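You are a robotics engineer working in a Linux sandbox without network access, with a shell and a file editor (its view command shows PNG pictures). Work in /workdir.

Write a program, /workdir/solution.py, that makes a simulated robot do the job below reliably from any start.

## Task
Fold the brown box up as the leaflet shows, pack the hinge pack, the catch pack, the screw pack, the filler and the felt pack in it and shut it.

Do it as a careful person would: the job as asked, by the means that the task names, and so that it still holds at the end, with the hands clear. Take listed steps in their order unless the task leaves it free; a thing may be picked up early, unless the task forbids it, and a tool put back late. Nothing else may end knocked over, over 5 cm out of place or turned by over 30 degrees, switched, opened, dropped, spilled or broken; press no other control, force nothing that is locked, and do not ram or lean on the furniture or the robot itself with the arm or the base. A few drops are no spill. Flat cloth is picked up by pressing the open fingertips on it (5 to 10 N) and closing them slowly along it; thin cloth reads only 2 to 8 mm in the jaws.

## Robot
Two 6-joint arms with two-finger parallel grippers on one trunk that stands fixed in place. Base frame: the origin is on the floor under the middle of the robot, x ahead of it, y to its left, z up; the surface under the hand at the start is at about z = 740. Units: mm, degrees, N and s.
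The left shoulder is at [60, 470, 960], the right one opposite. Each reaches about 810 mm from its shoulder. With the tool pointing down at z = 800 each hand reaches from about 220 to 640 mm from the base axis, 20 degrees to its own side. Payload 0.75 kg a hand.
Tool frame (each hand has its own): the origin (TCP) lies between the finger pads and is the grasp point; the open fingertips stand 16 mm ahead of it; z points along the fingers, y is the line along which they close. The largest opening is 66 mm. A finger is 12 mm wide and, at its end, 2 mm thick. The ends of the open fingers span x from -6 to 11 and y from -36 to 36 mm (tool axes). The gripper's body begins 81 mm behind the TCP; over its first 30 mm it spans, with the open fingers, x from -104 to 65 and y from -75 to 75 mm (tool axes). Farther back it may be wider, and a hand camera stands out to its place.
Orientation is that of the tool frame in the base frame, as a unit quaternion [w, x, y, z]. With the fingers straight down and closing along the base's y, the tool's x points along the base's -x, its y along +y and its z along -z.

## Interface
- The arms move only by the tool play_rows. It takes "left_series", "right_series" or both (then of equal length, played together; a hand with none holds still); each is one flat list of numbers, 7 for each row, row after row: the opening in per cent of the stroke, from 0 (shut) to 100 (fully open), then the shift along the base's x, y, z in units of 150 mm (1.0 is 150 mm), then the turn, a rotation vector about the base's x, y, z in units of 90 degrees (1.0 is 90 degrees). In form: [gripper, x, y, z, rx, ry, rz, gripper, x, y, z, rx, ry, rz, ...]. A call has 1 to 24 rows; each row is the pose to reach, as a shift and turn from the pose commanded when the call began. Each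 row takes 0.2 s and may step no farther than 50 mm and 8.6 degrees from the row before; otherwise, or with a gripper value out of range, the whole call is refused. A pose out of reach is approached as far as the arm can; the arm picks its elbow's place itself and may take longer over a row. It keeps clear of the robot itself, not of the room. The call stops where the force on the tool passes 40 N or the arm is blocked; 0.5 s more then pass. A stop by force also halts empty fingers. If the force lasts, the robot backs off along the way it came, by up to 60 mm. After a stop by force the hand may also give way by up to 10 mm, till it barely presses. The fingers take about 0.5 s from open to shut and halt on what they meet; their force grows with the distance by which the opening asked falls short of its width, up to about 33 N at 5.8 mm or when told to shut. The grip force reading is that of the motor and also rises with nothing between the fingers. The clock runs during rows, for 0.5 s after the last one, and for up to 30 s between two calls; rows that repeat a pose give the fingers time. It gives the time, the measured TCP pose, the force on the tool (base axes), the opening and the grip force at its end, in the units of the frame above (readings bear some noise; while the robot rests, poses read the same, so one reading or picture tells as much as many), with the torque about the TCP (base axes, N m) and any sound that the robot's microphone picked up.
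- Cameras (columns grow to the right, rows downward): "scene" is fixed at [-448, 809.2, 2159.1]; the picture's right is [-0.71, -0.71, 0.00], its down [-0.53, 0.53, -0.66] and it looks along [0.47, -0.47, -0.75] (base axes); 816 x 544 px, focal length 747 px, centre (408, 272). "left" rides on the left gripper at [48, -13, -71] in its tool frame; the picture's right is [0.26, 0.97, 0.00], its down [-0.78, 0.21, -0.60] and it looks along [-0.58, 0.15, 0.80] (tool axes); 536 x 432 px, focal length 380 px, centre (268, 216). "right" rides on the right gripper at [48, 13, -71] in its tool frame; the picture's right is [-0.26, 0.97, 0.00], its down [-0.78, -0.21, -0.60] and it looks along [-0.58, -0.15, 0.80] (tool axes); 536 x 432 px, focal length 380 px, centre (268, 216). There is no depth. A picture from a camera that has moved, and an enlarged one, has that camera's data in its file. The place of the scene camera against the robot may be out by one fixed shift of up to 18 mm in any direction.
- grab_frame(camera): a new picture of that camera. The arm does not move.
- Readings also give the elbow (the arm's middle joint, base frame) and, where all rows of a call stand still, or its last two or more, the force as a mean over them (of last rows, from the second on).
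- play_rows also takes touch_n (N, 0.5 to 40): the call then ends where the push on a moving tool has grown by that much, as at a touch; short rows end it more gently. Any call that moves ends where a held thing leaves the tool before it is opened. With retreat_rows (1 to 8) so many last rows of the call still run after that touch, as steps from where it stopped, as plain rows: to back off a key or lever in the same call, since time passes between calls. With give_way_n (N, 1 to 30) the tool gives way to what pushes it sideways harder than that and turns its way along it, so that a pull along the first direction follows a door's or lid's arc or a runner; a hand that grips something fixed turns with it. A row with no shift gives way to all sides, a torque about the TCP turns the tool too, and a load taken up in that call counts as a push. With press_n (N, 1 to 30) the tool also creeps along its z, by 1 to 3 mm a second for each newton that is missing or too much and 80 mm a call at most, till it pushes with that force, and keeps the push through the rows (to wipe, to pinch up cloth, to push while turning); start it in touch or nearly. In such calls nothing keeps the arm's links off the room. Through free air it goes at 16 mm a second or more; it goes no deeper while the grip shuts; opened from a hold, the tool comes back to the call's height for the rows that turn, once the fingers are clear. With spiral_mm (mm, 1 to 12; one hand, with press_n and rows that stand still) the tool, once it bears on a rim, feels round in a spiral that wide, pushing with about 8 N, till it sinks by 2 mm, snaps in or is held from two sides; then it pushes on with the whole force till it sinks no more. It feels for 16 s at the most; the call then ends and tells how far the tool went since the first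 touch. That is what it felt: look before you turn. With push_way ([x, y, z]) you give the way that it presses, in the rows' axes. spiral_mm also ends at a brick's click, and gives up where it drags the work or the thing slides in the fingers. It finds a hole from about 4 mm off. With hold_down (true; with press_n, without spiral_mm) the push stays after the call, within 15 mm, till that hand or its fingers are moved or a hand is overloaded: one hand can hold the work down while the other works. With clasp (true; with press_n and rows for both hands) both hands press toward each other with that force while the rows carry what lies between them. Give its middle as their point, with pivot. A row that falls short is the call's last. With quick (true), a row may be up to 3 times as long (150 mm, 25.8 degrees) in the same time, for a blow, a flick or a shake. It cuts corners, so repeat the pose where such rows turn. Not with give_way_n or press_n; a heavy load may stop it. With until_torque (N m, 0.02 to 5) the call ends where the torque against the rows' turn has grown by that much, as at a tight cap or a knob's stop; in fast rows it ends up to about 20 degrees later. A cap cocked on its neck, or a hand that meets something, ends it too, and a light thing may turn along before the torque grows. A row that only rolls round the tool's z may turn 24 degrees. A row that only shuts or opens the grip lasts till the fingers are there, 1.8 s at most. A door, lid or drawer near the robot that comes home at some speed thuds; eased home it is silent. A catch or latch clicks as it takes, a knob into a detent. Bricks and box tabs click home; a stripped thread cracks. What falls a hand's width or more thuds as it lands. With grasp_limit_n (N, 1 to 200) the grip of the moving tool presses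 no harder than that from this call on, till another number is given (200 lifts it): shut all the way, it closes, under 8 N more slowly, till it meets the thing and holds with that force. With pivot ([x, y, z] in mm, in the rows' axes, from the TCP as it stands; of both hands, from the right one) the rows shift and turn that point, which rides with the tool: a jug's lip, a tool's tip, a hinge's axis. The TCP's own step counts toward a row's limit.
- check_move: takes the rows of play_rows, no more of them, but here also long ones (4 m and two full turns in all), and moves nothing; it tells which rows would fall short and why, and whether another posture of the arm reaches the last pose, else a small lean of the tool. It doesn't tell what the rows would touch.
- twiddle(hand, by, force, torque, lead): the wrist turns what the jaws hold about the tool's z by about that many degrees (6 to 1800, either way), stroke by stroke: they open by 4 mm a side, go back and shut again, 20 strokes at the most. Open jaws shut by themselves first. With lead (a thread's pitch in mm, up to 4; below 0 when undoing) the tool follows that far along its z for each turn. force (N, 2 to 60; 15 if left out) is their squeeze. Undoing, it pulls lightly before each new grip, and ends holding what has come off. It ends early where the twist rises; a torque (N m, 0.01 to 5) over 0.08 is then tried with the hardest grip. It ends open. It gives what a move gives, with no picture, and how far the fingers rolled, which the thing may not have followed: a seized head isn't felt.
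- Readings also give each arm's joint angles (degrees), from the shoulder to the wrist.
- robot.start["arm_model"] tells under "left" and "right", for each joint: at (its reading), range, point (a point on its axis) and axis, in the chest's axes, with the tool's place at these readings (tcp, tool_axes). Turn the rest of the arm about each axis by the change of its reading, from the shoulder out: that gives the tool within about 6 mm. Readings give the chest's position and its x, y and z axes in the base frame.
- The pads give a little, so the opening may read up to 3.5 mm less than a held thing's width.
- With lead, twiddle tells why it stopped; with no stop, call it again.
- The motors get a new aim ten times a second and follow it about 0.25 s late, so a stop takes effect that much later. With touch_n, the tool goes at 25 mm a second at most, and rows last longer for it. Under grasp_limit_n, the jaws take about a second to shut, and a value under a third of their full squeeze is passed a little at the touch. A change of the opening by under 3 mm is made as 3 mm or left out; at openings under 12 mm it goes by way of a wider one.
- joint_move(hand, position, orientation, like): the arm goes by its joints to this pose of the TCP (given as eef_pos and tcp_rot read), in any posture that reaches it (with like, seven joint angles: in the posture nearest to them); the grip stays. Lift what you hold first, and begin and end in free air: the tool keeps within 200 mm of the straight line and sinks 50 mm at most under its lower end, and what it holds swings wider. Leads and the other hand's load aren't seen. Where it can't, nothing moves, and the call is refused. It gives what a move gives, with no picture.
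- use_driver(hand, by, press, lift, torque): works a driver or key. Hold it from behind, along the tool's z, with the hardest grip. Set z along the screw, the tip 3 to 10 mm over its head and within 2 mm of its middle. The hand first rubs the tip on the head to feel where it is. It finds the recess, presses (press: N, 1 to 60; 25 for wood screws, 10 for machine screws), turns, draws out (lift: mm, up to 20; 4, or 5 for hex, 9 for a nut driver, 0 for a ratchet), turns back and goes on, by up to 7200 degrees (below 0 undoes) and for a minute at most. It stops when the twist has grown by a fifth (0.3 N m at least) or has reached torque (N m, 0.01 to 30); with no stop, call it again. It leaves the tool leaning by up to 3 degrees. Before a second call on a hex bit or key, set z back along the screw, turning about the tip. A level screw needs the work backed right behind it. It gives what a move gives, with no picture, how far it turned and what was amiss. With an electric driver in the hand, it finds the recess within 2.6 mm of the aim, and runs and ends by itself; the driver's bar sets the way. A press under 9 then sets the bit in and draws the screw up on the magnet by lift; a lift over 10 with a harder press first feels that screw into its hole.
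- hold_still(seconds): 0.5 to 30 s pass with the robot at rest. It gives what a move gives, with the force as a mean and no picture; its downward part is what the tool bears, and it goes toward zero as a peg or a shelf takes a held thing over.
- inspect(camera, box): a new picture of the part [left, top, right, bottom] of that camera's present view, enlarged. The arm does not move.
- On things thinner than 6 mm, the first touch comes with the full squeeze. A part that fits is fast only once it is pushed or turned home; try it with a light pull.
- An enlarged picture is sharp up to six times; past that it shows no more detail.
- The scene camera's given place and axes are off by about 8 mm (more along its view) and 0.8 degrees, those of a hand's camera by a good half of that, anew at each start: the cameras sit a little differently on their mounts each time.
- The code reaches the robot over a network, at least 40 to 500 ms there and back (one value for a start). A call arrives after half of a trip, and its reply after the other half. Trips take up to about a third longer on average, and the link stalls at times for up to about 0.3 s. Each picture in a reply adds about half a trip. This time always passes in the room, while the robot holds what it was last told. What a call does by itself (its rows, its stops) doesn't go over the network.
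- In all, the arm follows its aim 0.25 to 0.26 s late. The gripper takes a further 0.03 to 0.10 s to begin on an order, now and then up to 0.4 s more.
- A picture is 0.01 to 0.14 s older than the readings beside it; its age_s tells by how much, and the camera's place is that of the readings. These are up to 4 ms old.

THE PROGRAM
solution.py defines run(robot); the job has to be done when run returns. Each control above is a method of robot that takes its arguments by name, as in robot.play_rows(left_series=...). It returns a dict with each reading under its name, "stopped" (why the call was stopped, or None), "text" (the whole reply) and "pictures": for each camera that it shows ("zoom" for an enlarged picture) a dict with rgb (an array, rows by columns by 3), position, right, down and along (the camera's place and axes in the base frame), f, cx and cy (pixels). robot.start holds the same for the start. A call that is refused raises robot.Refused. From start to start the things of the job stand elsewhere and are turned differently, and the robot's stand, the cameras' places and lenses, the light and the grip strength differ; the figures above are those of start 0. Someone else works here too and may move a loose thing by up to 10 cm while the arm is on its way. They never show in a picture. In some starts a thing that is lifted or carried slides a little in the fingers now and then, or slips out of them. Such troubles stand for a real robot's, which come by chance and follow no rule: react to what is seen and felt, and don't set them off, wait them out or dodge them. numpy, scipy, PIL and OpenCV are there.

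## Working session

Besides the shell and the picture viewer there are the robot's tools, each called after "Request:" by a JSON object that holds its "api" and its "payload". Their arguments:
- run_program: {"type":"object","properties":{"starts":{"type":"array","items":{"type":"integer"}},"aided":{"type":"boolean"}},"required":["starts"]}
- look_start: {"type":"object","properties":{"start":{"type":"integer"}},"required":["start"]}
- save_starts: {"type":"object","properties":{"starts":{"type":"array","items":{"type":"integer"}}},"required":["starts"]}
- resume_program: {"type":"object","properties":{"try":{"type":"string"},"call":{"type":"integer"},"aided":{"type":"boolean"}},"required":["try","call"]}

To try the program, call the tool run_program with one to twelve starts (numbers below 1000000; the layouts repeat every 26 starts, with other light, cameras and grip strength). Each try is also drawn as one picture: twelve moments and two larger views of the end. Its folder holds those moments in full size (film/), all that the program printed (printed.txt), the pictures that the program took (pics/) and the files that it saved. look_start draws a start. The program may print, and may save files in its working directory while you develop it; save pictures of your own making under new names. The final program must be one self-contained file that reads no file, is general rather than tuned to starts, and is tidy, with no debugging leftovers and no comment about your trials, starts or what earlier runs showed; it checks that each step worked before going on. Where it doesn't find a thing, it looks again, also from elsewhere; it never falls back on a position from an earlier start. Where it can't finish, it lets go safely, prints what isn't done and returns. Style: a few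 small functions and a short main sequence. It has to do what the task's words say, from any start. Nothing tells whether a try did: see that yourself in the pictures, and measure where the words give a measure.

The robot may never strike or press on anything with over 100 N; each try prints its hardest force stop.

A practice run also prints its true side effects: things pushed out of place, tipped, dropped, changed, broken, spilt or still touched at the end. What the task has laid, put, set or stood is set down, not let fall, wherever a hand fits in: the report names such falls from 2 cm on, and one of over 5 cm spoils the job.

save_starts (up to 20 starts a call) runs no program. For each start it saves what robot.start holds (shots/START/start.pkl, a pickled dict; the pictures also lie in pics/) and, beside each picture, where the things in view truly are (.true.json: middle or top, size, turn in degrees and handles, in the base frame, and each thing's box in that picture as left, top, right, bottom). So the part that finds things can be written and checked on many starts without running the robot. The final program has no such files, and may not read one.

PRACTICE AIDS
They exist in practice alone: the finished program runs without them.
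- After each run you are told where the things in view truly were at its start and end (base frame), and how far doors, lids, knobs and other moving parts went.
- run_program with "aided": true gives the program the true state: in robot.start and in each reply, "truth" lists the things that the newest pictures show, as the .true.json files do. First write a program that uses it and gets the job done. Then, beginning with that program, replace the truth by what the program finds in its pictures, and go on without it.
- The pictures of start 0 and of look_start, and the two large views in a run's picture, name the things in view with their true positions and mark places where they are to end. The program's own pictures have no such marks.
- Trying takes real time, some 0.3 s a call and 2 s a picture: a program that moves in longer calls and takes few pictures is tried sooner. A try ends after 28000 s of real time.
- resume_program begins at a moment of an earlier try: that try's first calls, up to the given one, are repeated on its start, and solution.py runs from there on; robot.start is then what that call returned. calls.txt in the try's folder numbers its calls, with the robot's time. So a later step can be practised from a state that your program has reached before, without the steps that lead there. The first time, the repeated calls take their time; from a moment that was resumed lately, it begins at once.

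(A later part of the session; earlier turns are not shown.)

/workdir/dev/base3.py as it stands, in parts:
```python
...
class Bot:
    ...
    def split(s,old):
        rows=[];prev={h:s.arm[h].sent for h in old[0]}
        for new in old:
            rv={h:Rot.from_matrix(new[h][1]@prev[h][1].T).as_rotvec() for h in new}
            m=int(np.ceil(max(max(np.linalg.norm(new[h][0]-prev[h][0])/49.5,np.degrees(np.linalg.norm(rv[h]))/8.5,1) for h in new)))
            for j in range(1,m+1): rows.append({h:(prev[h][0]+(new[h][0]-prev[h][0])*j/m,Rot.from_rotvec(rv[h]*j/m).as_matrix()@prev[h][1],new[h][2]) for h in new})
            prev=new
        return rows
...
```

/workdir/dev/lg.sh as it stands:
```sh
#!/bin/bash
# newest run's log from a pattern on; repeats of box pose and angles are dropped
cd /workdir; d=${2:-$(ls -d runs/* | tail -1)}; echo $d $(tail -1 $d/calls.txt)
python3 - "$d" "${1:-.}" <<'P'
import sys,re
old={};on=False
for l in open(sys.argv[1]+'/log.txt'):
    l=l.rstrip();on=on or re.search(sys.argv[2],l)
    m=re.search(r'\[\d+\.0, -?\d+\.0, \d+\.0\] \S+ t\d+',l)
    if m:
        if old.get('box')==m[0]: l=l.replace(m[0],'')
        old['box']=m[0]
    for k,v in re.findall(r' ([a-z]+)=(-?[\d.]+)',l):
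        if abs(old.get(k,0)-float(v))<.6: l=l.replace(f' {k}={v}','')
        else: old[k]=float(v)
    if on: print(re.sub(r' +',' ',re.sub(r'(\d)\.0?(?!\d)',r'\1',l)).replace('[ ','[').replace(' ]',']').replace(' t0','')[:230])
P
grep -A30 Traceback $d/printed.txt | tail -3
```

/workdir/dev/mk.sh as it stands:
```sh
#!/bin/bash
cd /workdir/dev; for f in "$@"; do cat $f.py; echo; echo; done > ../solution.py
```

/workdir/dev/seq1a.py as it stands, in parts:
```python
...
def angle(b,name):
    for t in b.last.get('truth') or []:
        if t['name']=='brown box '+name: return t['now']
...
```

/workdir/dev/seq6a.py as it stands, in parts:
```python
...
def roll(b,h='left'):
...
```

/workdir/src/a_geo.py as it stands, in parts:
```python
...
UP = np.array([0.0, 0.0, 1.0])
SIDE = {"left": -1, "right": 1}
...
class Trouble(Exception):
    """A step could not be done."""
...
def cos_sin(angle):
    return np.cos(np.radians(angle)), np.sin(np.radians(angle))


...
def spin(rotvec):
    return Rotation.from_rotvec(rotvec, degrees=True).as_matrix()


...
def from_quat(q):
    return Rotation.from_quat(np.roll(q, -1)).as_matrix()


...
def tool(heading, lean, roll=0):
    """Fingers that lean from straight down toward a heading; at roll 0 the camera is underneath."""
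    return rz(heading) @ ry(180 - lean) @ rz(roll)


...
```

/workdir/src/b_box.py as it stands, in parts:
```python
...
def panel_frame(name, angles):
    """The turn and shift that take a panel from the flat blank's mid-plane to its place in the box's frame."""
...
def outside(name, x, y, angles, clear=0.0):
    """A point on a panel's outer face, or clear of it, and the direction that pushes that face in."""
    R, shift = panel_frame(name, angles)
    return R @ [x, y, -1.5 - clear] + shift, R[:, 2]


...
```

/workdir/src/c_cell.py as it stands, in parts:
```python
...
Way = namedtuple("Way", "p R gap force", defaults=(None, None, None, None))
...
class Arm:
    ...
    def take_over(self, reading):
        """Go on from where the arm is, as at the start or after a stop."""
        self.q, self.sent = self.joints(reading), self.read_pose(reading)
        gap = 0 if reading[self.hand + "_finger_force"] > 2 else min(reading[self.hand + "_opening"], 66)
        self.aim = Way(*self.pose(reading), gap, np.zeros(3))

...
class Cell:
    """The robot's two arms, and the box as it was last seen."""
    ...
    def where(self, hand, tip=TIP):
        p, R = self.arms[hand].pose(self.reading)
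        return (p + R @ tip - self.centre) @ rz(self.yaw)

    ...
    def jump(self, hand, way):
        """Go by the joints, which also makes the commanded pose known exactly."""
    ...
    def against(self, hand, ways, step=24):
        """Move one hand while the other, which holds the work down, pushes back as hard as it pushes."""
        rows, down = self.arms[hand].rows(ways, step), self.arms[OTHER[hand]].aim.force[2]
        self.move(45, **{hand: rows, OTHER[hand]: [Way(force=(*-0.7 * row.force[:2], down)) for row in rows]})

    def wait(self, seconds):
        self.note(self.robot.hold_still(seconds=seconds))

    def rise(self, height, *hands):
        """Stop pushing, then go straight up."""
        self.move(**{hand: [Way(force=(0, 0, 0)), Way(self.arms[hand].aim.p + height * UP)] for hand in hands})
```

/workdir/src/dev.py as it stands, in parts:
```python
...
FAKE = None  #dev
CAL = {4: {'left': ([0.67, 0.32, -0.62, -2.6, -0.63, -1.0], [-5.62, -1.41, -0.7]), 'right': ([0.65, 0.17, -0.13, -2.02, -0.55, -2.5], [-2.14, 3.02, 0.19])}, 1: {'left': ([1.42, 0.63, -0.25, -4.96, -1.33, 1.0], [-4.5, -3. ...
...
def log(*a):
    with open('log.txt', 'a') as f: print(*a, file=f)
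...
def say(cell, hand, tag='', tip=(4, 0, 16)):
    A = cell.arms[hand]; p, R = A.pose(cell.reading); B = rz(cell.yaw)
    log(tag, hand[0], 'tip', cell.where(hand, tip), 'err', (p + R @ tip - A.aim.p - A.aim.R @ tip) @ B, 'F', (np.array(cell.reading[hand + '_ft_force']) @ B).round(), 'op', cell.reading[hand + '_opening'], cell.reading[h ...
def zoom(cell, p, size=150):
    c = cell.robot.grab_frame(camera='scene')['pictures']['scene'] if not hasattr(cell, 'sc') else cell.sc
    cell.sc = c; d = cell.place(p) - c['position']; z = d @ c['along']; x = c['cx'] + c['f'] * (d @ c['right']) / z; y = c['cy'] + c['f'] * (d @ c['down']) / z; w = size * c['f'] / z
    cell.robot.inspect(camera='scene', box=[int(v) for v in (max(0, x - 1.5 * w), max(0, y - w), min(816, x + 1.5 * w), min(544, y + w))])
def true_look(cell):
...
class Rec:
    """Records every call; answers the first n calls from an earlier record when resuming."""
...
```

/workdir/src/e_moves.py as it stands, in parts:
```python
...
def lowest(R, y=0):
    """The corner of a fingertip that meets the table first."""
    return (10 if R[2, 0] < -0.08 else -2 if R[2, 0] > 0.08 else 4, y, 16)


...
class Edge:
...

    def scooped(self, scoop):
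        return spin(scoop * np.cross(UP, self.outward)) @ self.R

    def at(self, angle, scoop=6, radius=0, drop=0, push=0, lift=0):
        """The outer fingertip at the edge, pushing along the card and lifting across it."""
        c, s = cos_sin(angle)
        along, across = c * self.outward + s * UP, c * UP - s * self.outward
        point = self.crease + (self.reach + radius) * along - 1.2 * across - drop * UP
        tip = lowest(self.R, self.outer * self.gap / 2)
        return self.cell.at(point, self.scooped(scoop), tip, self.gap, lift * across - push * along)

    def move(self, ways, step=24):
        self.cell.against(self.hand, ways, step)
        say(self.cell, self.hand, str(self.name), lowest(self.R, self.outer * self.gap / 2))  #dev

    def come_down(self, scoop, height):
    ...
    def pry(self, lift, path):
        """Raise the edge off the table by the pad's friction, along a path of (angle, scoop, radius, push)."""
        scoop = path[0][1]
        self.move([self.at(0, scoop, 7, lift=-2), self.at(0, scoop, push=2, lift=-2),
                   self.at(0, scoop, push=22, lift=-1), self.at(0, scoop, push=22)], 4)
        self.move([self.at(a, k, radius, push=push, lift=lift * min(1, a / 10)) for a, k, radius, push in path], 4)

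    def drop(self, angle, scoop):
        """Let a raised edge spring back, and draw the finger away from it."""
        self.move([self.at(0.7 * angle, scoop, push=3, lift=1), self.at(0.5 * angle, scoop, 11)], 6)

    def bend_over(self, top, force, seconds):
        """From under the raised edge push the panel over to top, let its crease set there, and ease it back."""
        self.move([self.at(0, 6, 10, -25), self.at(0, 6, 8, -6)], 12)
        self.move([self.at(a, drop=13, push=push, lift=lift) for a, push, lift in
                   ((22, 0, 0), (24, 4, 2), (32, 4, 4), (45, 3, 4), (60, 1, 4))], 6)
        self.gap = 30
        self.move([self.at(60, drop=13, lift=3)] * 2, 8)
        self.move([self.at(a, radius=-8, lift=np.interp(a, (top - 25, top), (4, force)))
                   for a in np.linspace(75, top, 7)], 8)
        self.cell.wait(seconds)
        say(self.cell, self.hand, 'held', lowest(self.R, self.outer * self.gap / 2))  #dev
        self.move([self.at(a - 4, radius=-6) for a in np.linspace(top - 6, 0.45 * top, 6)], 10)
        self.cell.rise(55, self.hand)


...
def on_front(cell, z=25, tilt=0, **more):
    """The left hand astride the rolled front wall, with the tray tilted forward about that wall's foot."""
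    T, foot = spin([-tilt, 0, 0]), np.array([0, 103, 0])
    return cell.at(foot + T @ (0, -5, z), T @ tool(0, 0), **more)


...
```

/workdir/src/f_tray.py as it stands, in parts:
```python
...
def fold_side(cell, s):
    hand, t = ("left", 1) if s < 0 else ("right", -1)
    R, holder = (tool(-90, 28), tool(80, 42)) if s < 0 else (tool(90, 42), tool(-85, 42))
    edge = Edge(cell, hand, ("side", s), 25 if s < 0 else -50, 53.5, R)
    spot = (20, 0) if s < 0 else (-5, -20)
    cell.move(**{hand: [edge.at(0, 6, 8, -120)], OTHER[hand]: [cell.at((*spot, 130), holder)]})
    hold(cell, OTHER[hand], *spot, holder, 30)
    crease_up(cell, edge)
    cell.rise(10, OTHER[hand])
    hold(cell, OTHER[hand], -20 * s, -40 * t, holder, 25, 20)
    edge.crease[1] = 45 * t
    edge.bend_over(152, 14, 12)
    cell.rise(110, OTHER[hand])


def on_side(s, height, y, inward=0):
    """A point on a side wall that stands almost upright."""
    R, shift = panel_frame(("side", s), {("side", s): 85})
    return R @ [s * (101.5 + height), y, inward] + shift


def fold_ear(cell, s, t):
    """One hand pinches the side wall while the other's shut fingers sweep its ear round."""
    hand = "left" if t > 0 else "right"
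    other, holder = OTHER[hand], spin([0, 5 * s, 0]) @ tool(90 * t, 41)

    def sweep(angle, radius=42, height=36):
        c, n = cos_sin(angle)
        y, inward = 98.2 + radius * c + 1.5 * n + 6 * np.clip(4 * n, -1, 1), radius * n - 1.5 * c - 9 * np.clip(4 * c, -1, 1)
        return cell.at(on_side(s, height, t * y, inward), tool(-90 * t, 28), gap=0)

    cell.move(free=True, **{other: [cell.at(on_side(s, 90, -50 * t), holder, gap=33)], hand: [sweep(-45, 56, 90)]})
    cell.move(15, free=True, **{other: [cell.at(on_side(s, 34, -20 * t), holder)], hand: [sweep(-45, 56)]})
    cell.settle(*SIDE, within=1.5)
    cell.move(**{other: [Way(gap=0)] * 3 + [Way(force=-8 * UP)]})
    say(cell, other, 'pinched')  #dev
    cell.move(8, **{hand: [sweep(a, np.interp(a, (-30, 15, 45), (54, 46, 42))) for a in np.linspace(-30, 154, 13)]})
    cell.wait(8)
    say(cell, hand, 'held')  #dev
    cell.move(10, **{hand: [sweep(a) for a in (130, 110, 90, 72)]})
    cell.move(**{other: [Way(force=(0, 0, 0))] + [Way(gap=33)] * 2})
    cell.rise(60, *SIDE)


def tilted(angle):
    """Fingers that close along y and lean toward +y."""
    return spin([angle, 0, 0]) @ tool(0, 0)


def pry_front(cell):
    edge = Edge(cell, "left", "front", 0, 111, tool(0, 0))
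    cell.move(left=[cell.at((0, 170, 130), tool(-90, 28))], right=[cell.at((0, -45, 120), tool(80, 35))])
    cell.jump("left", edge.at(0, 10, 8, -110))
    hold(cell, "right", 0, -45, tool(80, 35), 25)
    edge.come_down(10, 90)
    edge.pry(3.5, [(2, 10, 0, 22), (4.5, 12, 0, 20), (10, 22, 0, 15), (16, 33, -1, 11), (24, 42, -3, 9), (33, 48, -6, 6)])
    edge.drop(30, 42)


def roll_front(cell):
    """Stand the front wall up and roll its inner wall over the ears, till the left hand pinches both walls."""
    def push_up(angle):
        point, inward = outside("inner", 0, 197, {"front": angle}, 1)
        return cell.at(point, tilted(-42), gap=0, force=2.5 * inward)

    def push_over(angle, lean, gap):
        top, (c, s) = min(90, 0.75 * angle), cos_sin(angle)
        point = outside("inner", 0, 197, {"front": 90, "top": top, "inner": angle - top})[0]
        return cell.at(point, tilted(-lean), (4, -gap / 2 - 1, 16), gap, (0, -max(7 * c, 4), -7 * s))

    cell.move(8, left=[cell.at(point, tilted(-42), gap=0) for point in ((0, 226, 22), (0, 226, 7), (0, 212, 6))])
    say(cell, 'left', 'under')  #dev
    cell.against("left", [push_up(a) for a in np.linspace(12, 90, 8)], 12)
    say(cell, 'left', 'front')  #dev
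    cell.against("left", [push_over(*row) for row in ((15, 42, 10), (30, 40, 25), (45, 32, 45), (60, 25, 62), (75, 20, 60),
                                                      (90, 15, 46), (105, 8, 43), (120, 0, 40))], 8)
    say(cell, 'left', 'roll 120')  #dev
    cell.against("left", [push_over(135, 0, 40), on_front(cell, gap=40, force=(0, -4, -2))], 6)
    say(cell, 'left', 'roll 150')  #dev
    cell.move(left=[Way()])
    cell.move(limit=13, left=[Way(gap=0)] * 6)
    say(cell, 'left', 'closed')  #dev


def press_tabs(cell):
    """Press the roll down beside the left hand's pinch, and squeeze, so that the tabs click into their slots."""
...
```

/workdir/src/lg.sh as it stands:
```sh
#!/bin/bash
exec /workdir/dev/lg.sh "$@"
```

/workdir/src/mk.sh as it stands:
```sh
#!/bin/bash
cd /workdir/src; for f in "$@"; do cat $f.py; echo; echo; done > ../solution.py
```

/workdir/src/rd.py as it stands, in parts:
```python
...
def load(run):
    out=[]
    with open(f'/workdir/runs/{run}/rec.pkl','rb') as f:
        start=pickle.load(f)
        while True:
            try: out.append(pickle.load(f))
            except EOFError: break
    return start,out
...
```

View /workdir/runs/044_start4/film.png

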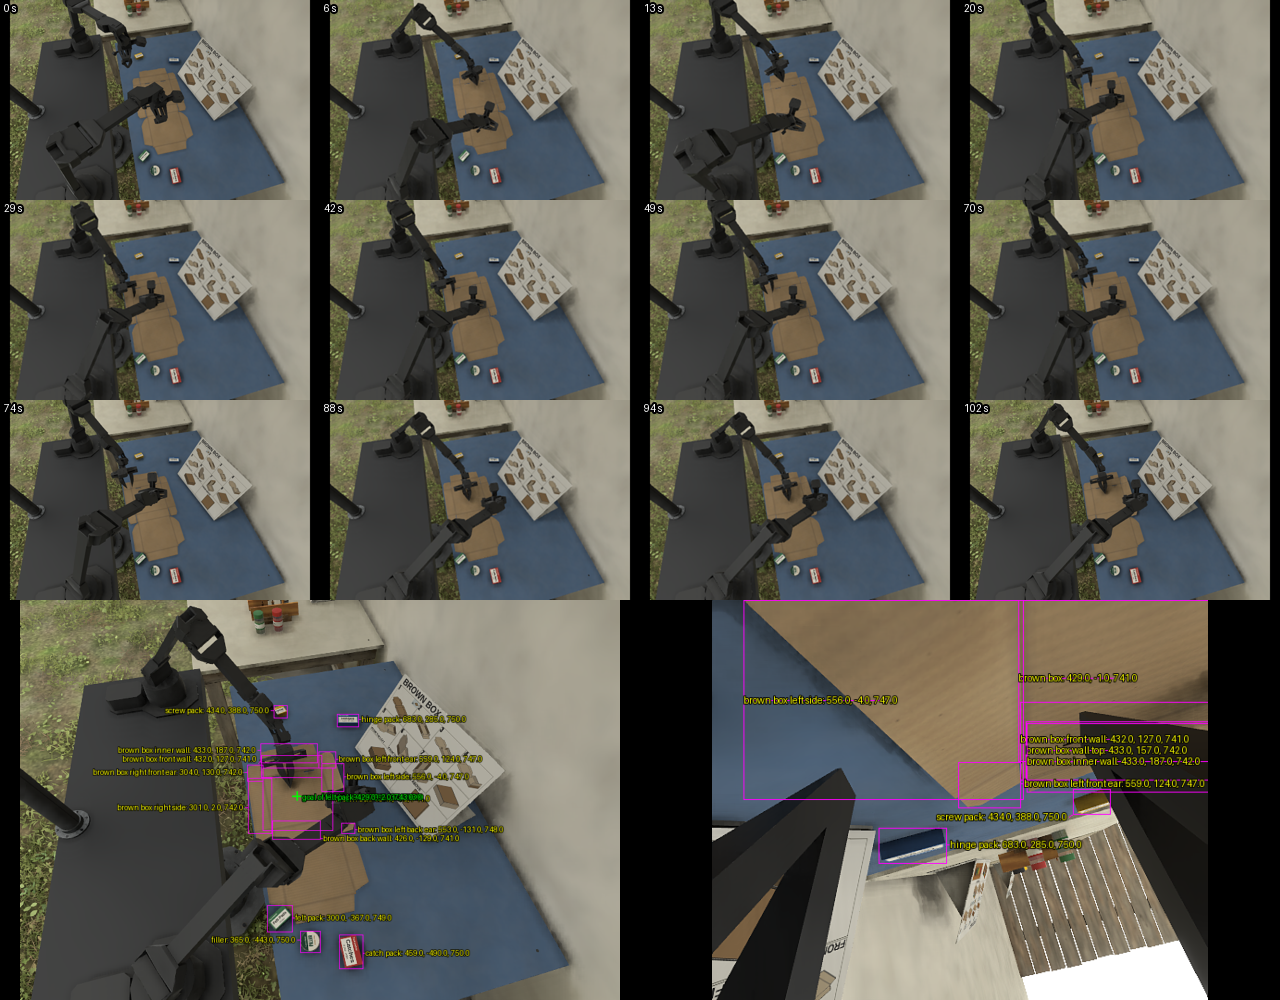

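```bash
cd /workdir/src; python3 - <<'E'
s=open('e_moves.py').read()
s=s.replace('''        self.cell.wait(seconds)
        say(self.cell, self.hand, 'held', lowest(self.R, self.outer * self.gap / 2))  #dev
''','''        for _ in range(seconds // 2):
            force = np.clip(force + 0.7 * (top - self.angle()), 3, 18)
            self.move([self.at(top, radius=-8, lift=force)] * 6)
''')
s=s.replace('''    def move(self, ways, step=24):
        self.cell.against(self.hand, ways, step)
        say(self.cell, self.hand, str(self.name), lowest(self.R, self.outer * self.gap / 2))  #dev
''','''    def angle(self):
        """Where the fingertip is, seen from the crease."""
        tip = self.cell.where(self.hand, self.tip()) - self.crease
        return np.degrees(np.arctan2(tip[2], tip @ self.outward))

    def move(self, ways, step=24):
        self.cell.against(self.hand, ways, step)
        say(self.cell, self.hand, str(self.name), self.tip())  #dev
''')
s=s.replace('''    def scooped(self, scoop):
        return spin(scoop * np.cross(UP, self.outward)) @ self.R
''','''    def tip(self):
        return lowest(self.R, self.outer * self.gap / 2)
''')
s=s.replace('''        tip = lowest(self.R, self.outer * self.gap / 2)
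        return self.cell.at(point, self.scooped(scoop), tip, self.gap, lift * across - push * along)''','''        R = spin(scoop * np.cross(UP, self.outward)) @ self.R
        return self.cell.at(point, R, self.tip(), self.gap, lift * across - push * along)''')
open('e_moves.py','w').write(s)
s=open('f_tray.py').read()
s=s.replace('edge.bend_over(152, 14, 12)','edge.bend_over(150, 11, 14)')
s=s.replace('''    edge.pry(3.5, [(2, 10, 0, 22), (4.5, 12, 0, 20), (10, 22, 0, 15), (16, 33, -1, 11), (24, 42, -3, 9), (33, 48, -6, 6)])
    edge.drop(30, 42)''','''    edge.pry(3.5, [(2, 10, 0, 22), (4.5, 12, 0, 20), (10, 22, 0, 15), (16, 33, -1, 11), (24, 42, -3, 8), (33, 48, -7, 4),
                   (45, 50, -12, 1), (60, 50, -15, 0), (75, 45, -15, 0)])
    edge.move([edge.at(a, 45, radius) for a, radius in ((60, -15), (45, -15), (30, -10), (15, 12))], 12)''')
s=s.replace('''    def push_over(angle, lean, gap):
        top, (c, s) = min(90, 0.75 * angle), cos_sin(angle)
        point = outside("inner", 0, 197, {"front": 90, "top": top, "inner": angle - top})[0]''','''    def push_over(angle, lean, gap, spot=197):
        top, (c, s) = min(90, 0.75 * angle), cos_sin(angle)
        point = outside("inner", 0, spot, {"front": 90, "top": top, "inner": angle - top})[0]''')
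s=s.replace('''(90, 15, 46), (105, 8, 43), (120, 0, 40))], 8)''','''(90, 15, 46), (105, 8, 44), (120, 0, 44, 200))], 8)''')
s=s.replace('''    cell.against("left", [push_over(135, 0, 40), on_front(cell, gap=40, force=(0, -4, -2))], 6)
    say(cell, 'left', 'roll 150')  #dev
    cell.move(left=[Way()])
    cell.move(limit=13, left=[Way(gap=0)] * 6)
    say(cell, 'left', 'closed')  #dev
''','''    cell.against("left", [push_over(135, 0, 44, 204), push_over(150, 0, 44, 208)], 6)
    say(cell, 'left', 'roll 150')  #dev
    cell.against("left", [on_front(cell, 10, gap=44, force=(0, 0, 0))], 6)
    say(cell, 'left', 'low')  #dev
    cell.move(left=[Way()])
    cell.move(left=[Way(gap=0)] * 6)
    say(cell, 'left', 'closed')  #dev
    cell.move(limit=13, left=[Way()] * 3)
    say(cell, 'left', 'eased')  #dev
''')
open('f_tray.py','w').write(s)
E
grep -n "grab_frame" ../runs/044_start1/calls.txt
```

```text
1:1 0.2 s grab_frame
8:8 12.3 s grab_frame
33:33 72.2 s grab_frame
55:55 128.8 s grab_frame
68:68 157.4 s grab_frame
81:81 186.8 s grab_frame
94:94 215.3 s grab_frame
107:107 245.2 s grab_frame
120:120 268.5 s grab_frame
140:140 310.8 s grab_frame
141:141 311.0 s grab_frame
```

```bash
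cd /workdir/src; cat > t4.py <<'E'
def run(robot):
    cell = Cell(Rec(robot))
    for h, A in cell.arms.items():
        A.offset, A.shift = map(np.array, CAL[1][h]); A.take_over(cell.reading)
    cell.centre, cell.yaw = np.array([417.7, -4, 740]), -4
    cell.angles = {('side', 1): 90, ('side', -1): 90, **{('ear', s, t): 90 for s in (1, -1) for t in (1, -1)}}
    cell.jump('left', cell.at((0, 170, 130), tool(-90, 28)))
    cell.jump('right', cell.at((0, -45, 120), tool(80, 35)))
    true_look(cell)
    pry_front(cell); true_look(cell)
    roll_front(cell)
    cell.angles.update(front=90, top=90, inner=90)
    press_tabs(cell); true_look(cell); log(cell.heard); zoom(cell, (0, 0, 30), 200)
E
./mk.sh a_geo b_box dev c_cell e_moves f_tray g_lid h_packs t4; python3 fake.py 1 | tail -12
```

```text
18 roll_front:629 {'hands': 6}
26 press_tabs:648 {'hands': 3}
27 press_tabs:649/settle:399 {'hands': 3}
28 press_tabs:649/settle:399 {'hands': 3}
29 press_tabs:649/settle:399 {'hands': 3}
30 press_tabs:650 {'hands': 4}
31 press_tabs:652 {'hands': 6}
32 press_tabs:654 {'hands': 6}
33 press_tabs:655 {'hands': 1}
fake ok 80.0 39
```

Request:
{"api": "resume_program", "payload": {"try": "runs/044_start1", "call": 107, "aided": true}}

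```text
start 1: the program crashed; ended at 288 s after 20 calls; force stops 1, the hardest at 46 N; side effects: fit box is still touched; fit box roll is still touched; picture: runs/045_start1/film.png
truly, at the start (base frame, mm): brown box middle [407.0, 13.0, 741.0], turned 170.0 degrees; hinge pack middle [354.0, 287.0, 750.0], turned 129.0 degrees; brown box inside top [407.0, 12.0, 743.0], turned 170.0 degrees; catch pack middle [364.0, -473.0, 750.0], turned -135.0 degrees; screw pack middle [477.0, 304.0, 750.0], turned -156.0 degrees; filler middle [455.0, -459.0, 750.0], turned 169.0 degrees; felt pack middle [325.0, -393.0, 749.0], turned 177.0 degrees; brown box lid middle [361.0, -234.0, 741.0], turned to 0.0 degrees (shut 90.0, open 0.0); brown box right side middle [281.0, 37.0, 741.0], turned to 0.0 degrees (shut 90.0, open 0.0); brown box right lid wing middle [245.0, -216.0, 741.0], turned to 0.0 degrees (shut 90.0, open 0.0); brown box right front ear middle [304.0, 162.0, 741.0], turned to -0.0 degrees (shut 90.0, open 0.0); brown box back wall middle [384.0, -113.0, 741.0], turned to -0.0 degrees (shut 90.0, open 0.0); brown box lid flap middle [340.0, -350.0, 741.0], turned to 0.0 degrees (shut 90.0, open 0.0); brown box left lid wing middle [477.0, -259.0, 741.0], turned to 0.0 degrees (shut 90.0, open 0.0); brown box right back ear middle [258.0, -89.0, 741.0], turned to 0.0 degrees (shut 90.0, open 0.0); brown box front wall middle [430.0, 139.0, 741.0], turned to -0.0 degrees (shut 90.0, open 0.0)
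truly, at the end (base frame, mm): brown box middle [419.0, -3.0, 741.0], turned 176.0 degrees; hinge pack middle [354.0, 287.0, 750.0], turned 129.0 degrees; brown box inside top [419.0, -5.0, 743.0], turned 176.0 degrees; catch pack middle [364.0, -473.0, 750.0], turned -135.0 degrees; screw pack middle [477.0, 304.0, 750.0], turned -156.0 degrees; filler middle [455.0, -459.0, 750.0], turned 169.0 degrees; felt pack middle [328.0, -409.0, 749.0], turned 176.0 degrees; brown box inner wall middle [425.0, 72.0, 817.0], turned to -0.7 degrees (shut 90.0, open 0.0); brown box wall top middle [426.0, 94.0, 797.0], turned to 46.3 degrees (shut 90.0, open 0.0); brown box front wall middle [427.0, 97.0, 768.0], turned to 91.6 degrees (shut 90.0, open 0.0); brown box back wall middle [409.0, -131.0, 742.0], turned to 0.1 degrees (shut 90.0, open 0.0); brown box left front ear middle [502.0, 78.0, 770.0], turned to 111.2 degrees (shut 90.0, open 0.0); brown box right back ear middle [336.0, -96.0, 771.0], turned to 88.1 degrees (shut 90.0, open 0.0); brown box left back ear middle [485.0, -110.0, 770.0], turned to 84.9 degrees (shut 90.0, open 0.0); brown box right front ear middle [350.0, 93.0, 771.0], turned to 105.8 degrees (shut 90.0, open 0.0); brown box left side middle [522.0, -11.0, 768.0], turned to 85.1 degrees (shut 90.0, open 0.0)
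truly, parts that move: brown box lid turns from 90 (shut) to 0 (open) degrees: 0 at the start, 0 to 0 on the way, -0 at the end; brown box right side turns from 90 (shut) to 0 (open) degrees: 0 at the start, 0 to 151 on the way, 84 at the end; brown box right lid wing turns from 90 (shut) to 0 (open) degrees: 0 at the start, 0 to 0.2 on the way, 0.1 at the end; brown box right front ear turns from 90 (shut) to 0 (open) degrees: -0 at the start, -45.4 to 145.1 on the way, 105.8 at the end; brown box back wall turns from 90 (shut) to 0 (open) degrees: -0 at the start, -0.1 to 0.3 on the way, 0.1 at the end; brown box lid flap turns from 90 (shut) to 0 (open) degrees: 0 at the start, 0 to 0.2 on the way, 0.2 at the end; brown box left lid wing turns from 90 (shut) to 0 (open) degrees: 0 at the start, 0 to 0.2 on the way, 0.2 at the end; brown box right back ear turns from 90 (shut) to 0 (open) degrees: 0 at the start, -45.3 to 149.1 on the way, 88.1 at the end
Traceback (most recent call last):
  File "solution.py", line 835, in run
    roll_front(cell)
    ~~~~~~~~~~^^^^^^
  File "solution.py", line 632, in roll_front
    cell.against("left", [push_over(135, 0, 44, 204), push_over(150, 0, 44, 208)], 6)
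    ~~~~~~~~~~~~^^^^^^^^^^^^^^^^^^^^^^^^^^^^^^^^^^^^^^^^^^^^^^^^^^^^^^^^^^^^^^^^^^^^^
  File "solution.py", line 404, in against
    self.move(45, **{hand: rows, OTHER[hand]: [Way(force=(*-0.7 * row.force[:2], down)) for row in rows]})
    ~~~~~~~~~^^^^^^^^^^^^^^^^^^^^^^^^^^^^^^^^^^^^^^^^^^^^^^^^^^^^^^^^^^^^^^^^^^^^^^^^^^^^^^^^^^^^^^^^^^^^^
  File "solution.py", line 361, in move
    self.play(part, {"grasp_limit_n": limit} if limit else {})
    ~~~~~~~~~^^^^^^^^^^^^^^^^^^^^^^^^^^^^^^^^^^^^^^^^^^^^^^^^^
  File "solution.py", line 371, in play
    self.note(self.robot.play_rows(**options))
    ~~~~~~~~~^^^^^^^^^^^^^^^^^^^^^^^^^^^^^^^^^
  File "solution.py", line 378, in note
    raise Trouble(reading["stopped"])
<run_path>.Trouble: stopped in row 3 (left hand): the force on the tool passed its limit at 46 N (the readings are from after the stop); the commanded pose is now the measured one
```

```bash
cd /workdir; dev/lg.sh . | cut -c1-200
```

```text
runs/045_start1 127 288.1 s play_rows
look [417.7 -4.1 740] -4.3 [418, -4, 742] 176 rbe=88.1 lbe=85 rfe=85.9 lfe=86.7 ls=85.4
hold r tip [0.2 -44 3.3] err [0.2 1 0.3] F [-3 -4 21] op 0 25.3 [418, -3, 741] 176 rs=84.4
front l tip [1.4 213.2 1.4] err [1.4 0.7 1.1] F [-6 18 2] op 66.1 0.3 
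front l tip [2.3 125.6 98.8] err [2.3 -1.9 4.8] F [-1 3 -1] op 65.9 0 [419, -3, 741] 176 iw=10.9 wt=46.7 fw=47.7
front l tip [-1.3 220.5 32.9] err [-1.3 -0.1 0.7] F [0 -0 2] op 65.9 0.1 iw=1.3 wt=23.5 fw=14.5
look [418.8 -3 740] -4.5 
under l tip [-0.7 212.6 6.6] err [-0.7 0.6 0.6] F [-4 0 2] op 0 22.9 
front l tip [1.7 103.9 99] err [1.7 -0.1 2] F [-3 4 1] op 0 23.3 iw=5.8 wt=37.2 fw=69.5
roll 120 l tip [1.3 74.1 61.4] err [1.3 -9.5 24.8] F [-13 11 24] op 44.1 3.4 iw=1.3 wt=41.1 fw=91.7 lfe=110.2 rfe=105.7
ODD 288.1 ['stops so far: 1, the hardest at 46 N', 'stopped in row 3 (left hand): the force on the tool passed its limit at 46 N (the readings are from after the stop); the commanded pose is now the m
  File "solution.py", line 378, in note
    raise Trouble(reading["stopped"])
<run_path>.Trouble: stopped in row 3 (left hand): the force on the tool passed its limit at 46 N (the readings are from after the stop); the commanded pose is now the measured one
```

```bash
cd /workdir/src; cat > tr.py <<'E'
"""truth angles and tips after each call: tr.py run a b hand"""
import sys;from rd import *
from scipy.spatial.transform import Rotation as Ro
start,C=load(sys.argv[1]);h=sys.argv[4]
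for i in range(int(sys.argv[2]),min(len(C),int(sys.argv[3]))):
    n,k,r=C[i]
    if 'clock' not in r: print(i+1,n);continue
    T=r.get('truth') or [];R=Ro.from_quat(np.roll(r[h+'_tcp_rot'],-1)).as_matrix()
    print(i+1,n[:4],len(k.get(h+'_series',[]))//7,(r[h+'_eef_pos']+R@[4,0,16]-[0,0,740]).round(),np.round(r[h+'_ft_force']),r[h+'_opening'],' '.join(f"{''.join(w[0] for w in t['name'][10:].split())}={t['now']:.0f}" for t in T if abs(t.get('now',0))>.5))
E
python3 tr.py 045_start1 8 21 left; python3 tr.py 044_start1 112 132 left
```

```text
9 play 1 [434. 188.  17.] [-0.  0. -1.] 65.9 rbe=88 lbe=85 rs=84 ls=85 lfe=87
10 play 1 [435. 187.  20.] [ 0. -0. -2.] 65.9 rbe=88 lbe=85 rs=84 ls=85 lfe=87
11 play 1 [433. 186.  20.] [-1.  1.  1.] 65.9 rbe=88 lbe=85 rs=84 ls=85 lfe=87
12 play 12 [435. 178.  10.] [-5. 19.  2.] 66.1 rbe=88 lbe=85 lfe=87 rs=84 rfe=86
13 play 21 [447. 169.  96.] [ 2.  6. -0.] 65.9 iw=14 wt=18 rbe=88 lbe=85 fw=16 rs=84 ls=85 lfe=87
14 play 20 [439. 101. 134.] [-1.  3. -1.] 65.9 iw=11 wt=47 rbe=88 lbe=85 fw=48 rs=84 ls=85 lfe=87
15 play 13 [446. 195.  67.] [ 0. -0.  2.] 65.9 iw=1 wt=24 rbe=88 lbe=85 fw=14 rs=84 ls=85 lfe=87
16 grab_frame
17 play 10 [451. 212.  17.] [-4.  0.  2.] 0.0 iw=1 wt=24 rbe=88 lbe=85 fw=14 rs=84 ls=85 lfe=87
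18 play 16 [440. 103. 110.] [-3.  4.  1.] 0.0 iw=6 wt=37 fw=70 rbe=88 lbe=85 lfe=87 rs=84 rfe=86
19 play 16 [425.  74.  64.] [-12.  12.  24.] 44.1 iw=1 wt=41 fw=92 lfe=110 rbe=88 lbe=85 rfe=106 rs=84
20 play 5 [425.  74.  64.] [-4.  5.  9.] 43.7 iw=-1 wt=47 fw=92 lfe=112 rbe=88 lbe=85 rfe=106 ls=85
113 play 5 [434. 185.  23.] [ 1. -0.  2.] 65.9 lbe=85 rbe=88 ls=85 lfe=87 rs=84
114 play 1 [434. 186.  19.] [-0.  0.  1.] 65.9 lbe=85 rbe=88 ls=85 lfe=87 rs=84
115 play 1 [435. 186.  18.] [ 4. -2. -2.] 65.9 lbe=85 rbe=88 ls=85 lfe=87 rs=84
116 play 1 [435. 186.  20.] [ 3. -1. -3.] 65.9 lbe=85 rbe=88 ls=85 lfe=87 rs=84
117 play 12 [431. 178.  10.] [-3. 16.  5.] 66.1 lbe=85 rbe=88 lfe=87 rfe=86 ls=85
118 play 21 [444. 167.  96.] [ 2.  4. -0.] 65.9 iw=14 wt=24 lbe=85 rbe=88 fw=14 ls=85 rs=84 lfe=87
119 play 7 [444. 192.  66.] [-0.  0.  1.] 65.9 wt=6 lbe=85 rbe=88 ls=85 rs=84 lfe=87
120 grab_frame
121 play 10 [447. 213.  16.] [-3.  2.  1.] 0.0 wt=6 lbe=85 rbe=88 ls=85 rs=84 lfe=87
122 play 16 [437. 104. 109.] [-3.  3.  2.] 0.0 iw=8 wt=28 fw=73 lbe=85 rbe=88 lfe=87 rfe=87 ls=85
123 play 16 [421.  82.  43.] [-3.  4.  5.] 40.1 wt=86 iw=32 fw=91 rfe=94 lfe=94 lbe=85 rbe=88 ls=89
124 play 4 [421.  86.  34.] [ 4. -8.  0.] 40.9 wt=97 iw=32 fw=90 rfe=92 lfe=92 lbe=85 rbe=88 ls=90
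125 play 1 [421.  86.  34.] [ 3. -8.  1.] 40.7 wt=97 iw=32 fw=90 rfe=91 lfe=91 lbe=85 rbe=88 ls=90
126 play 6 [422.  93.  34.] [-4.  4. -0.] 18.1 wt=97 iw=61 fw=90 rfe=90 lfe=90 lbe=85 rbe=88 ls=90
127 play 12 [423.  93.  35.] [-2.  2. -0.] 17.6 wt=97 iw=62 fw=90 rfe=90 lfe=90 rbe=88 lbe=85 rs=90 ls=90
128 play 11 [424.  92.  35.] [ 3. -3. -0.] 17.2 wt=96 iw=63 fw=89 rfe=90 lfe=90 rs=90 rbe=88 ls=90
129 play 7 [424.  92.  35.] [ 2. -1. -1.] 17.2 wt=96 iw=64 fw=89 rfe=90 lfe=90 rs=90 ls=90 rbe=88 lbe=85
130 play 1 [424.  92.  35.] [ 2. -2. -0.] 17.2 wt=96 iw=64 fw=89 rfe=90 lfe=90 rs=90 ls=90 rbe=88 lbe=85
131 play 1 [424.  92.  35.] [ 1. -2. -0.] 17.2 wt=96 iw=64 fw=89 rfe=90 lfe=90 rs=90 ls=90 rbe=88 lbe=85
132 play 1 [424.  92.  35.] [ 1. -2.  0.] 17.2 wt=96 iw=64 fw=89 rfe=90 lfe=90 rs=90 ls=90 rbe=88 lbe=85
```

```bash
cd /workdir/src; python3 - <<'E'
s=open('f_tray.py').read()
s=s.replace('''[(2, 10, 0, 22), (4.5, 12, 0, 20), (10, 22, 0, 15), (16, 33, -1, 11), (24, 42, -3, 8), (33, 48, -7, 4),
                   (45, 50, -12, 1), (60, 50, -15, 0), (75, 45, -15, 0)]''','''[(1.5, 10, 0, 16), (4.5, 16, 0, 12), (10, 26, 0, 10), (16, 36, -1, 7), (24, 44, -3, 4), (33, 48, -6, 2),
                   (45, 50, -12, 0), (60, 50, -18, 0), (75, 45, -20, 0)]''')
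s=s.replace("((60, -15), (45, -15), (30, -10), (15, 12))","((60, -20), (45, -18), (30, -10), (15, 12))")
old=s[s.index('def roll_front'):s.index("    say(cell, 'left', 'roll 150')")]
new='''def roll_front(cell):
    """Stand the front wall up and roll its inner wall over the ears, till the left hand pinches both walls."""
    def push_up(angle):
        point, inward = outside("inner", 0, 188, {"front": angle}, 1)
        return cell.at(point, tilted(-42), gap=0, force=2.5 * inward)

    def push_over(angle):
        """The leading fingertip on the inner wall, and the other finger clear of the front wall's top."""
        lean = np.interp(angle, (15, 60, 90, 120), (42, 25, 15, 0))
        gap = np.interp(angle, (10, 30, 60, 90), (0, 22, 54, 46))
        spot = np.interp(angle, (30, 90, 150), (188, 195, 208))
        top, (c, s) = min(90, 0.75 * angle), cos_sin(angle)
        point = outside("inner", 0, spot, {"front": 90, "top": top, "inner": angle - top})[0]
        return cell.at(point, tilted(-lean), (4, -gap / 2 - 1, 16), gap, (0, -max(7 * c, 0) - 3 * (angle < 100), -7 * s))

    cell.move(8, left=[cell.at(point, tilted(-42), gap=0) for point in ((0, 226, 22), (0, 222, 8), (0, 200, 7))])
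    say(cell, 'left', 'under')  #dev
    cell.against("left", [push_up(a) for a in np.linspace(12, 90, 8)], 12)
    say(cell, 'left', 'front')  #dev
    for A in np.arange(5, 151, 5).reshape(-1, 5):  #dev
        cell.against("left", [push_over(a) for a in A], 8)
        say(cell, 'left', f'roll {A[-1]}')  #dev
'''
s=s.replace(old,new).replace("    say(cell, 'left', 'roll 150')  #dev\n","")
s=s.replace('''def on_side(s, height, y, inward=0):
    """A point on a side wall that stands almost upright."""
    R, shift = panel_frame(("side", s), {("side", s): 85})
    return R @ [s * (101.5 + height), y, inward] + shift
''','''def on_side(s, height, y, inward=0, angle=85):
    """A point on a side wall that stands almost upright."""
    R, shift = panel_frame(("side", s), {("side", s): angle})
    return R @ [s * (101.5 + height), y, inward] + shift
''')
s=s.replace('''    cell.move(**{other: [Way(force=(0, 0, 0))] + [Way(gap=33)] * 2})
    cell.rise(60, *SIDE)''','''    cell.move(**{other: [cell.at(on_side(s, 34, -20 * t, 0, 90), tool(90 * t, 41), force=(0, 0, 0))] * 2})
    cell.move(**{other: [Way(gap=33)] * 2})
    cell.rise(60, *SIDE)''')
open('f_tray.py','w').write(s)
E
./mk.sh a_geo b_box dev c_cell e_moves f_tray g_lid h_packs t4; python3 fake.py 1 | tail -12
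```

```text
30 press_tabs:651 {'hands': 3}
31 press_tabs:652/settle:399 {'hands': 3}
32 press_tabs:652/settle:399 {'hands': 3}
33 press_tabs:652/settle:399 {'hands': 3}
34 press_tabs:653 {'hands': 4}
35 press_tabs:655 {'hands': 6}
36 press_tabs:657 {'hands': 6}
37 press_tabs:658 {'hands': 1}
fake ok 85.00000000000001 43
```

Request:
{"api": "resume_program", "payload": {"try": "runs/044_start1", "call": 107, "aided": true}}

```text
start 1: the program ran to its end; ended at 327 s after 45 calls; force stops 0; side effects: none; picture: runs/046_start1/film.png
truly, at the start (base frame, mm): brown box middle [407.0, 13.0, 741.0], turned 170.0 degrees; hinge pack middle [354.0, 287.0, 750.0], turned 129.0 degrees; brown box inside top [407.0, 12.0, 743.0], turned 170.0 degrees; catch pack middle [364.0, -473.0, 750.0], turned -135.0 degrees; screw pack middle [477.0, 304.0, 750.0], turned -156.0 degrees; filler middle [455.0, -459.0, 750.0], turned 169.0 degrees; felt pack middle [325.0, -393.0, 749.0], turned 177.0 degrees; brown box lid middle [361.0, -234.0, 741.0], turned to 0.0 degrees (shut 90.0, open 0.0); brown box right side middle [281.0, 37.0, 741.0], turned to 0.0 degrees (shut 90.0, open 0.0); brown box right lid wing middle [245.0, -216.0, 741.0], turned to 0.0 degrees (shut 90.0, open 0.0); brown box right front ear middle [304.0, 162.0, 741.0], turned to -0.0 degrees (shut 90.0, open 0.0); brown box back wall middle [384.0, -113.0, 741.0], turned to -0.0 degrees (shut 90.0, open 0.0); brown box lid flap middle [340.0, -350.0, 741.0], turned to 0.0 degrees (shut 90.0, open 0.0); brown box left lid wing middle [477.0, -259.0, 741.0], turned to 0.0 degrees (shut 90.0, open 0.0); brown box right back ear middle [258.0, -89.0, 741.0], turned to 0.0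 degrees (shut 90.0, open 0.0); brown box front wall middle [430.0, 139.0, 741.0], turned to -0.0 degrees (shut 90.0, open 0.0)
truly, at the end (base frame, mm): brown box middle [420.0, -6.0, 741.0], turned 175.0 degrees; hinge pack middle [354.0, 287.0, 750.0], turned 129.0 degrees; brown box inside top [420.0, -7.0, 743.0], turned 175.0 degrees; catch pack middle [364.0, -473.0, 750.0], turned -135.0 degrees; screw pack middle [477.0, 304.0, 750.0], turned -156.0 degrees; filler middle [455.0, -459.0, 750.0], turned 169.0 degrees; felt pack middle [328.0, -410.0, 749.0], turned 176.0 degrees; brown box left front ear middle [502.0, 88.0, 770.0], turned to 86.5 degrees (shut 90.0, open 0.0); brown box right front ear middle [352.0, 101.0, 772.0], turned to 84.3 degrees (shut 90.0, open 0.0); brown box front wall middle [430.0, 122.0, 742.0], turned to 0.2 degrees (shut 90.0, open 0.0); brown box right back ear middle [336.0, -98.0, 772.0], turned to 87.9 degrees (shut 90.0, open 0.0); brown box wall top middle [432.0, 152.0, 742.0], turned to -0.1 degrees (shut 90.0, open 0.0); brown box right side middle [315.0, 3.0, 768.0], turned to 82.2 degrees (shut 90.0, open 0.0); brown box inner wall middle [435.0, 181.0, 742.0], turned to 0.1 degrees (shut 90.0, open 0.0); brown box left side middle [523.0, -14.0, 768.0], turned to 85.4 degrees (shut 90.0, open 0.0); brown box back wall middle [409.0, -133.0, 741.0], turned to -0.0 degrees (shut 90.0, open 0.0)
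truly, parts that move: brown box lid turns from 90 (shut) to 0 (open) degrees: 0 at the start, 0 to 0 on the way, 0 at the end; brown box right side turns from 90 (shut) to 0 (open) degrees: 0 at the start, 0 to 84.4 on the way, 82.2 at the end; brown box right lid wing turns from 90 (shut) to 0 (open) degrees: 0 at the start, 0 to 0 on the way, 0 at the end; brown box right front ear turns from 90 (shut) to 0 (open) degrees: -0 at the start, -0 to 85.9 on the way, 84.3 at the end; brown box back wall turns from 90 (shut) to 0 (open) degrees: -0 at the start, -0.3 to 0.1 on the way, -0 at the end; brown box lid flap turns from 90 (shut) to 0 (open) degrees: 0 at the start, 0 to 0 on the way, 0 at the end; brown box left lid wing turns from 90 (shut) to 0 (open) degrees: 0 at the start, 0 to 0 on the way, 0 at the end; brown box right back ear turns from 90 (shut) to 0 (open) degrees: 0 at the start, 0 to 88.1 on the way, 87.9 at the end
```

```bash
cd /workdir; dev/lg.sh . | cut -c1-200
```

```text
runs/046_start1 152 326.6 s inspect
look [417.7 -4.1 740] -4.3 [418, -4, 742] 176 rbe=88.1 lbe=85 rfe=85.9 lfe=86.7 ls=85.4
hold r tip [1.4 -45.4 3.3] err [1.4 -0.4 0.3] F [-3 -3 23] op 0 25.5 [419, -3, 741] 176 rs=84.4
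front l tip [-0.4 213.3 1.1] err [-0.4 0.8 0.8] F [-5 16 7] op 66.1 0.2 
front l tip [0 123.9 94] err [0 -2.3 4.9] F [0 0 -2] op 65.9 0 
front l tip [-0.9 220.5 32.3] err [-0.9 -0.1 0.2] F [0 -0 1] op 65.9 0.2 
look [419 -2.8 740] -4.5 
under l tip [-1.1 199.5 6.3] err [-1.1 -0.5 -0.7] F [-2 -0 2] op 0 23.3 
front l tip [-1 102.4 88.5] err [-1 -1.6 0.5] F [-4 3 2] op 0 22.5 
roll 25 l tip [-4.3 91.1 79.7] err [-4.3 -5.6 -0.3] F [-3 2 1] op 16.6 0.1 
roll 50 l tip [-4.1 92.4 66.3] err [-4.1 -3.7 -2.5] F [-3 2 0] op 43.7 0.1 [419, -2, 741] 176
roll 75 l tip [-4.1 88.7 53.8] err [-4.1 -1.3 -5.4] F [-4 2 1] op 49.8 0.1 
roll 100 l tip [-1.3 85.7 40.9] err [-1.3 2.6 -6.6] F [-4 4 1] op 46.8 0.1 [420, -2, 741] 176
roll 125 l tip [-1.6 86.8 26.8] err [-1.6 2.6 -5.4] F [1 -0 2] op 46.8 0 
roll 150 l tip [-1.3 95.3 12.1] err [-1.3 1 -2.8] F [0 -1 0] op 46.8 0.1 
low l tip [-0.5 98.6 7.8] err [-0.5 0.6 -2.2] F [0 -1 1] op 43.9 0.1 
closed l tip [-1.3 100.5 5.3] err [-1.3 2.5 -4.7] F [1 -1 1] op 0 25.8 
eased l tip [-1.4 100.7 5] err [-1.4 2.7 -5] F [1 -0 0] op 0 25.7 
pressed r tip [-74.7 90.3 43.5] err [-0.7 -6.7 -14.5] F [-2 -2 30] op 0 25.7 [420, -2, 742] 176 rs=82.8
squeezed l tip [-1.4 101.4 4.2] err [-1.4 3.4 -5.8] F [-2 2 1] op 0 25.8 
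look [420 -5.6 740] -4.7 [420, -6, 741] 175 rfe=84.3
```

```bash
cd /workdir/src; python3 - <<'E'
s=open('f_tray.py').read()
s=s.replace('''[(1.5, 10, 0, 16), (4.5, 16, 0, 12), (10, 26, 0, 10), (16, 36, -1, 7), (24, 44, -3, 4), (33, 48, -6, 2),''','''[(2, 10, 0, 22), (4.5, 12, 0, 20), (10, 22, 0, 15), (16, 33, -1, 10), (24, 42, -3, 6), (33, 48, -7, 2),''')
s=s.replace("    edge.drop(30, 42)\n","")
s=s.replace('''    say(cell, 'left', 'eased')  #dev
''','''    say(cell, 'left', 'eased')  #dev
    if not 7 < cell.reading["left_opening"] < 11 and not FAKE:
        raise Trouble("the inner wall has not come down")
''')
open('f_tray.py','w').write(s)
E
./mk.sh a_geo b_box dev c_cell e_moves f_tray g_lid h_packs t4; python3 fake.py 1 | tail -1
```

```text
fake ok 84.80000000000003 43
```

Request:
{"api": "resume_program", "payload": {"try": "runs/044_start1", "call": 107, "aided": true}}

```text
start 1: the program ran to its end; ended at 325 s after 44 calls; force stops 0; side effects: none; picture: runs/047_start1/film.png
truly, at the start (base frame, mm): brown box middle [407.0, 13.0, 741.0], turned 170.0 degrees; hinge pack middle [354.0, 287.0, 750.0], turned 129.0 degrees; brown box inside top [407.0, 12.0, 743.0], turned 170.0 degrees; catch pack middle [364.0, -473.0, 750.0], turned -135.0 degrees; screw pack middle [477.0, 304.0, 750.0], turned -156.0 degrees; filler middle [455.0, -459.0, 750.0], turned 169.0 degrees; felt pack middle [325.0, -393.0, 749.0], turned 177.0 degrees; brown box lid middle [361.0, -234.0, 741.0], turned to 0.0 degrees (shut 90.0, open 0.0); brown box right side middle [281.0, 37.0, 741.0], turned to 0.0 degrees (shut 90.0, open 0.0); brown box right lid wing middle [245.0, -216.0, 741.0], turned to 0.0 degrees (shut 90.0, open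 0.0); brown box right front ear middle [304.0, 162.0, 741.0], turned to -0.0 degrees (shut 90.0, open 0.0); brown box back wall middle [384.0, -113.0, 741.0], turned to -0.0 degrees (shut 90.0, open 0.0); brown box lid flap middle [340.0, -350.0, 741.0], turned to 0.0 degrees (shut 90.0, open 0.0); brown box left lid wing middle [477.0, -259.0, 741.0], turned to 0.0 degrees (shut 90.0, open 0.0); brown box right back ear middle [258.0, -89.0, 741.0], turned to 0.0 degrees (shut 90.0, open 0.0); brown box front wall middle [430.0, 139.0, 741.0], turned to -0.0 degrees (shut 90.0, open 0.0)
truly, at the end (base frame, mm): brown box middle [418.0, -4.0, 741.0], turned 176.0 degrees; hinge pack middle [354.0, 287.0, 750.0], turned 129.0 degrees; brown box inside top [417.0, -6.0, 743.0], turned 176.0 degrees; catch pack middle [364.0, -473.0, 750.0], turned -135.0 degrees; screw pack middle [477.0, 304.0, 750.0], turned -156.0 degrees; filler middle [455.0, -459.0, 750.0], turned 169.0 degrees; felt pack middle [328.0, -416.0, 749.0], turned 176.0 degrees; brown box wall top middle [425.0, 94.0, 795.0], turned to 82.3 degrees (shut 90.0, open 0.0); brown box inner wall middle [425.0, 90.0, 769.0], turned to 96.8 degrees (shut 90.0, open 0.0); brown box front wall middle [426.0, 98.0, 768.0], turned to 89.5 degrees (shut 90.0, open 0.0); brown box left front ear middle [497.0, 89.0, 768.0], turned to 89.6 degrees (shut 90.0, open 0.0); brown box right front ear middle [354.0, 100.0, 767.0], turned to 89.6 degrees (shut 90.0, open 0.0); brown box right back ear middle [338.0, -97.0, 767.0], turned to 88.0 degrees (shut 90.0, open 0.0); brown box right side middle [317.0, 4.0, 768.0], turned to 91.2 degrees (shut 90.0, open 0.0); brown box left side middle [519.0, -12.0, 768.0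], turned to 90.1 degrees (shut 90.0, open 0.0); brown box back wall middle [408.0, -132.0, 742.0], turned to 0.0 degrees (shut 90.0, open 0.0)
truly, parts that move: brown box lid turns from 90 (shut) to 0 (open) degrees: 0 at the start, 0 to 0 on the way, 0 at the end; brown box right side turns from 90 (shut) to 0 (open) degrees: 0 at the start, 0 to 91.5 on the way, 91.2 at the end; brown box right lid wing turns from 90 (shut) to 0 (open) degrees: 0 at the start, 0 to 0 on the way, 0 at the end; brown box right front ear turns from 90 (shut) to 0 (open) degrees: -0 at the start, -0 to 92.6 on the way, 89.6 at the end; brown box back wall turns from 90 (shut) to 0 (open) degrees: -0 at the start, -0.4 to 0.1 on the way, 0 at the end; brown box lid flap turns from 90 (shut) to 0 (open) degrees: 0 at the start, 0 to 0 on the way, 0 at the end; brown box left lid wing turns from 90 (shut) to 0 (open) degrees: 0 at the start, 0 to 0 on the way, 0 at the end; brown box right back ear turns from 90 (shut) to 0 (open) degrees: 0 at the start, 0 to 88.1 on the way, 88 at the end
```

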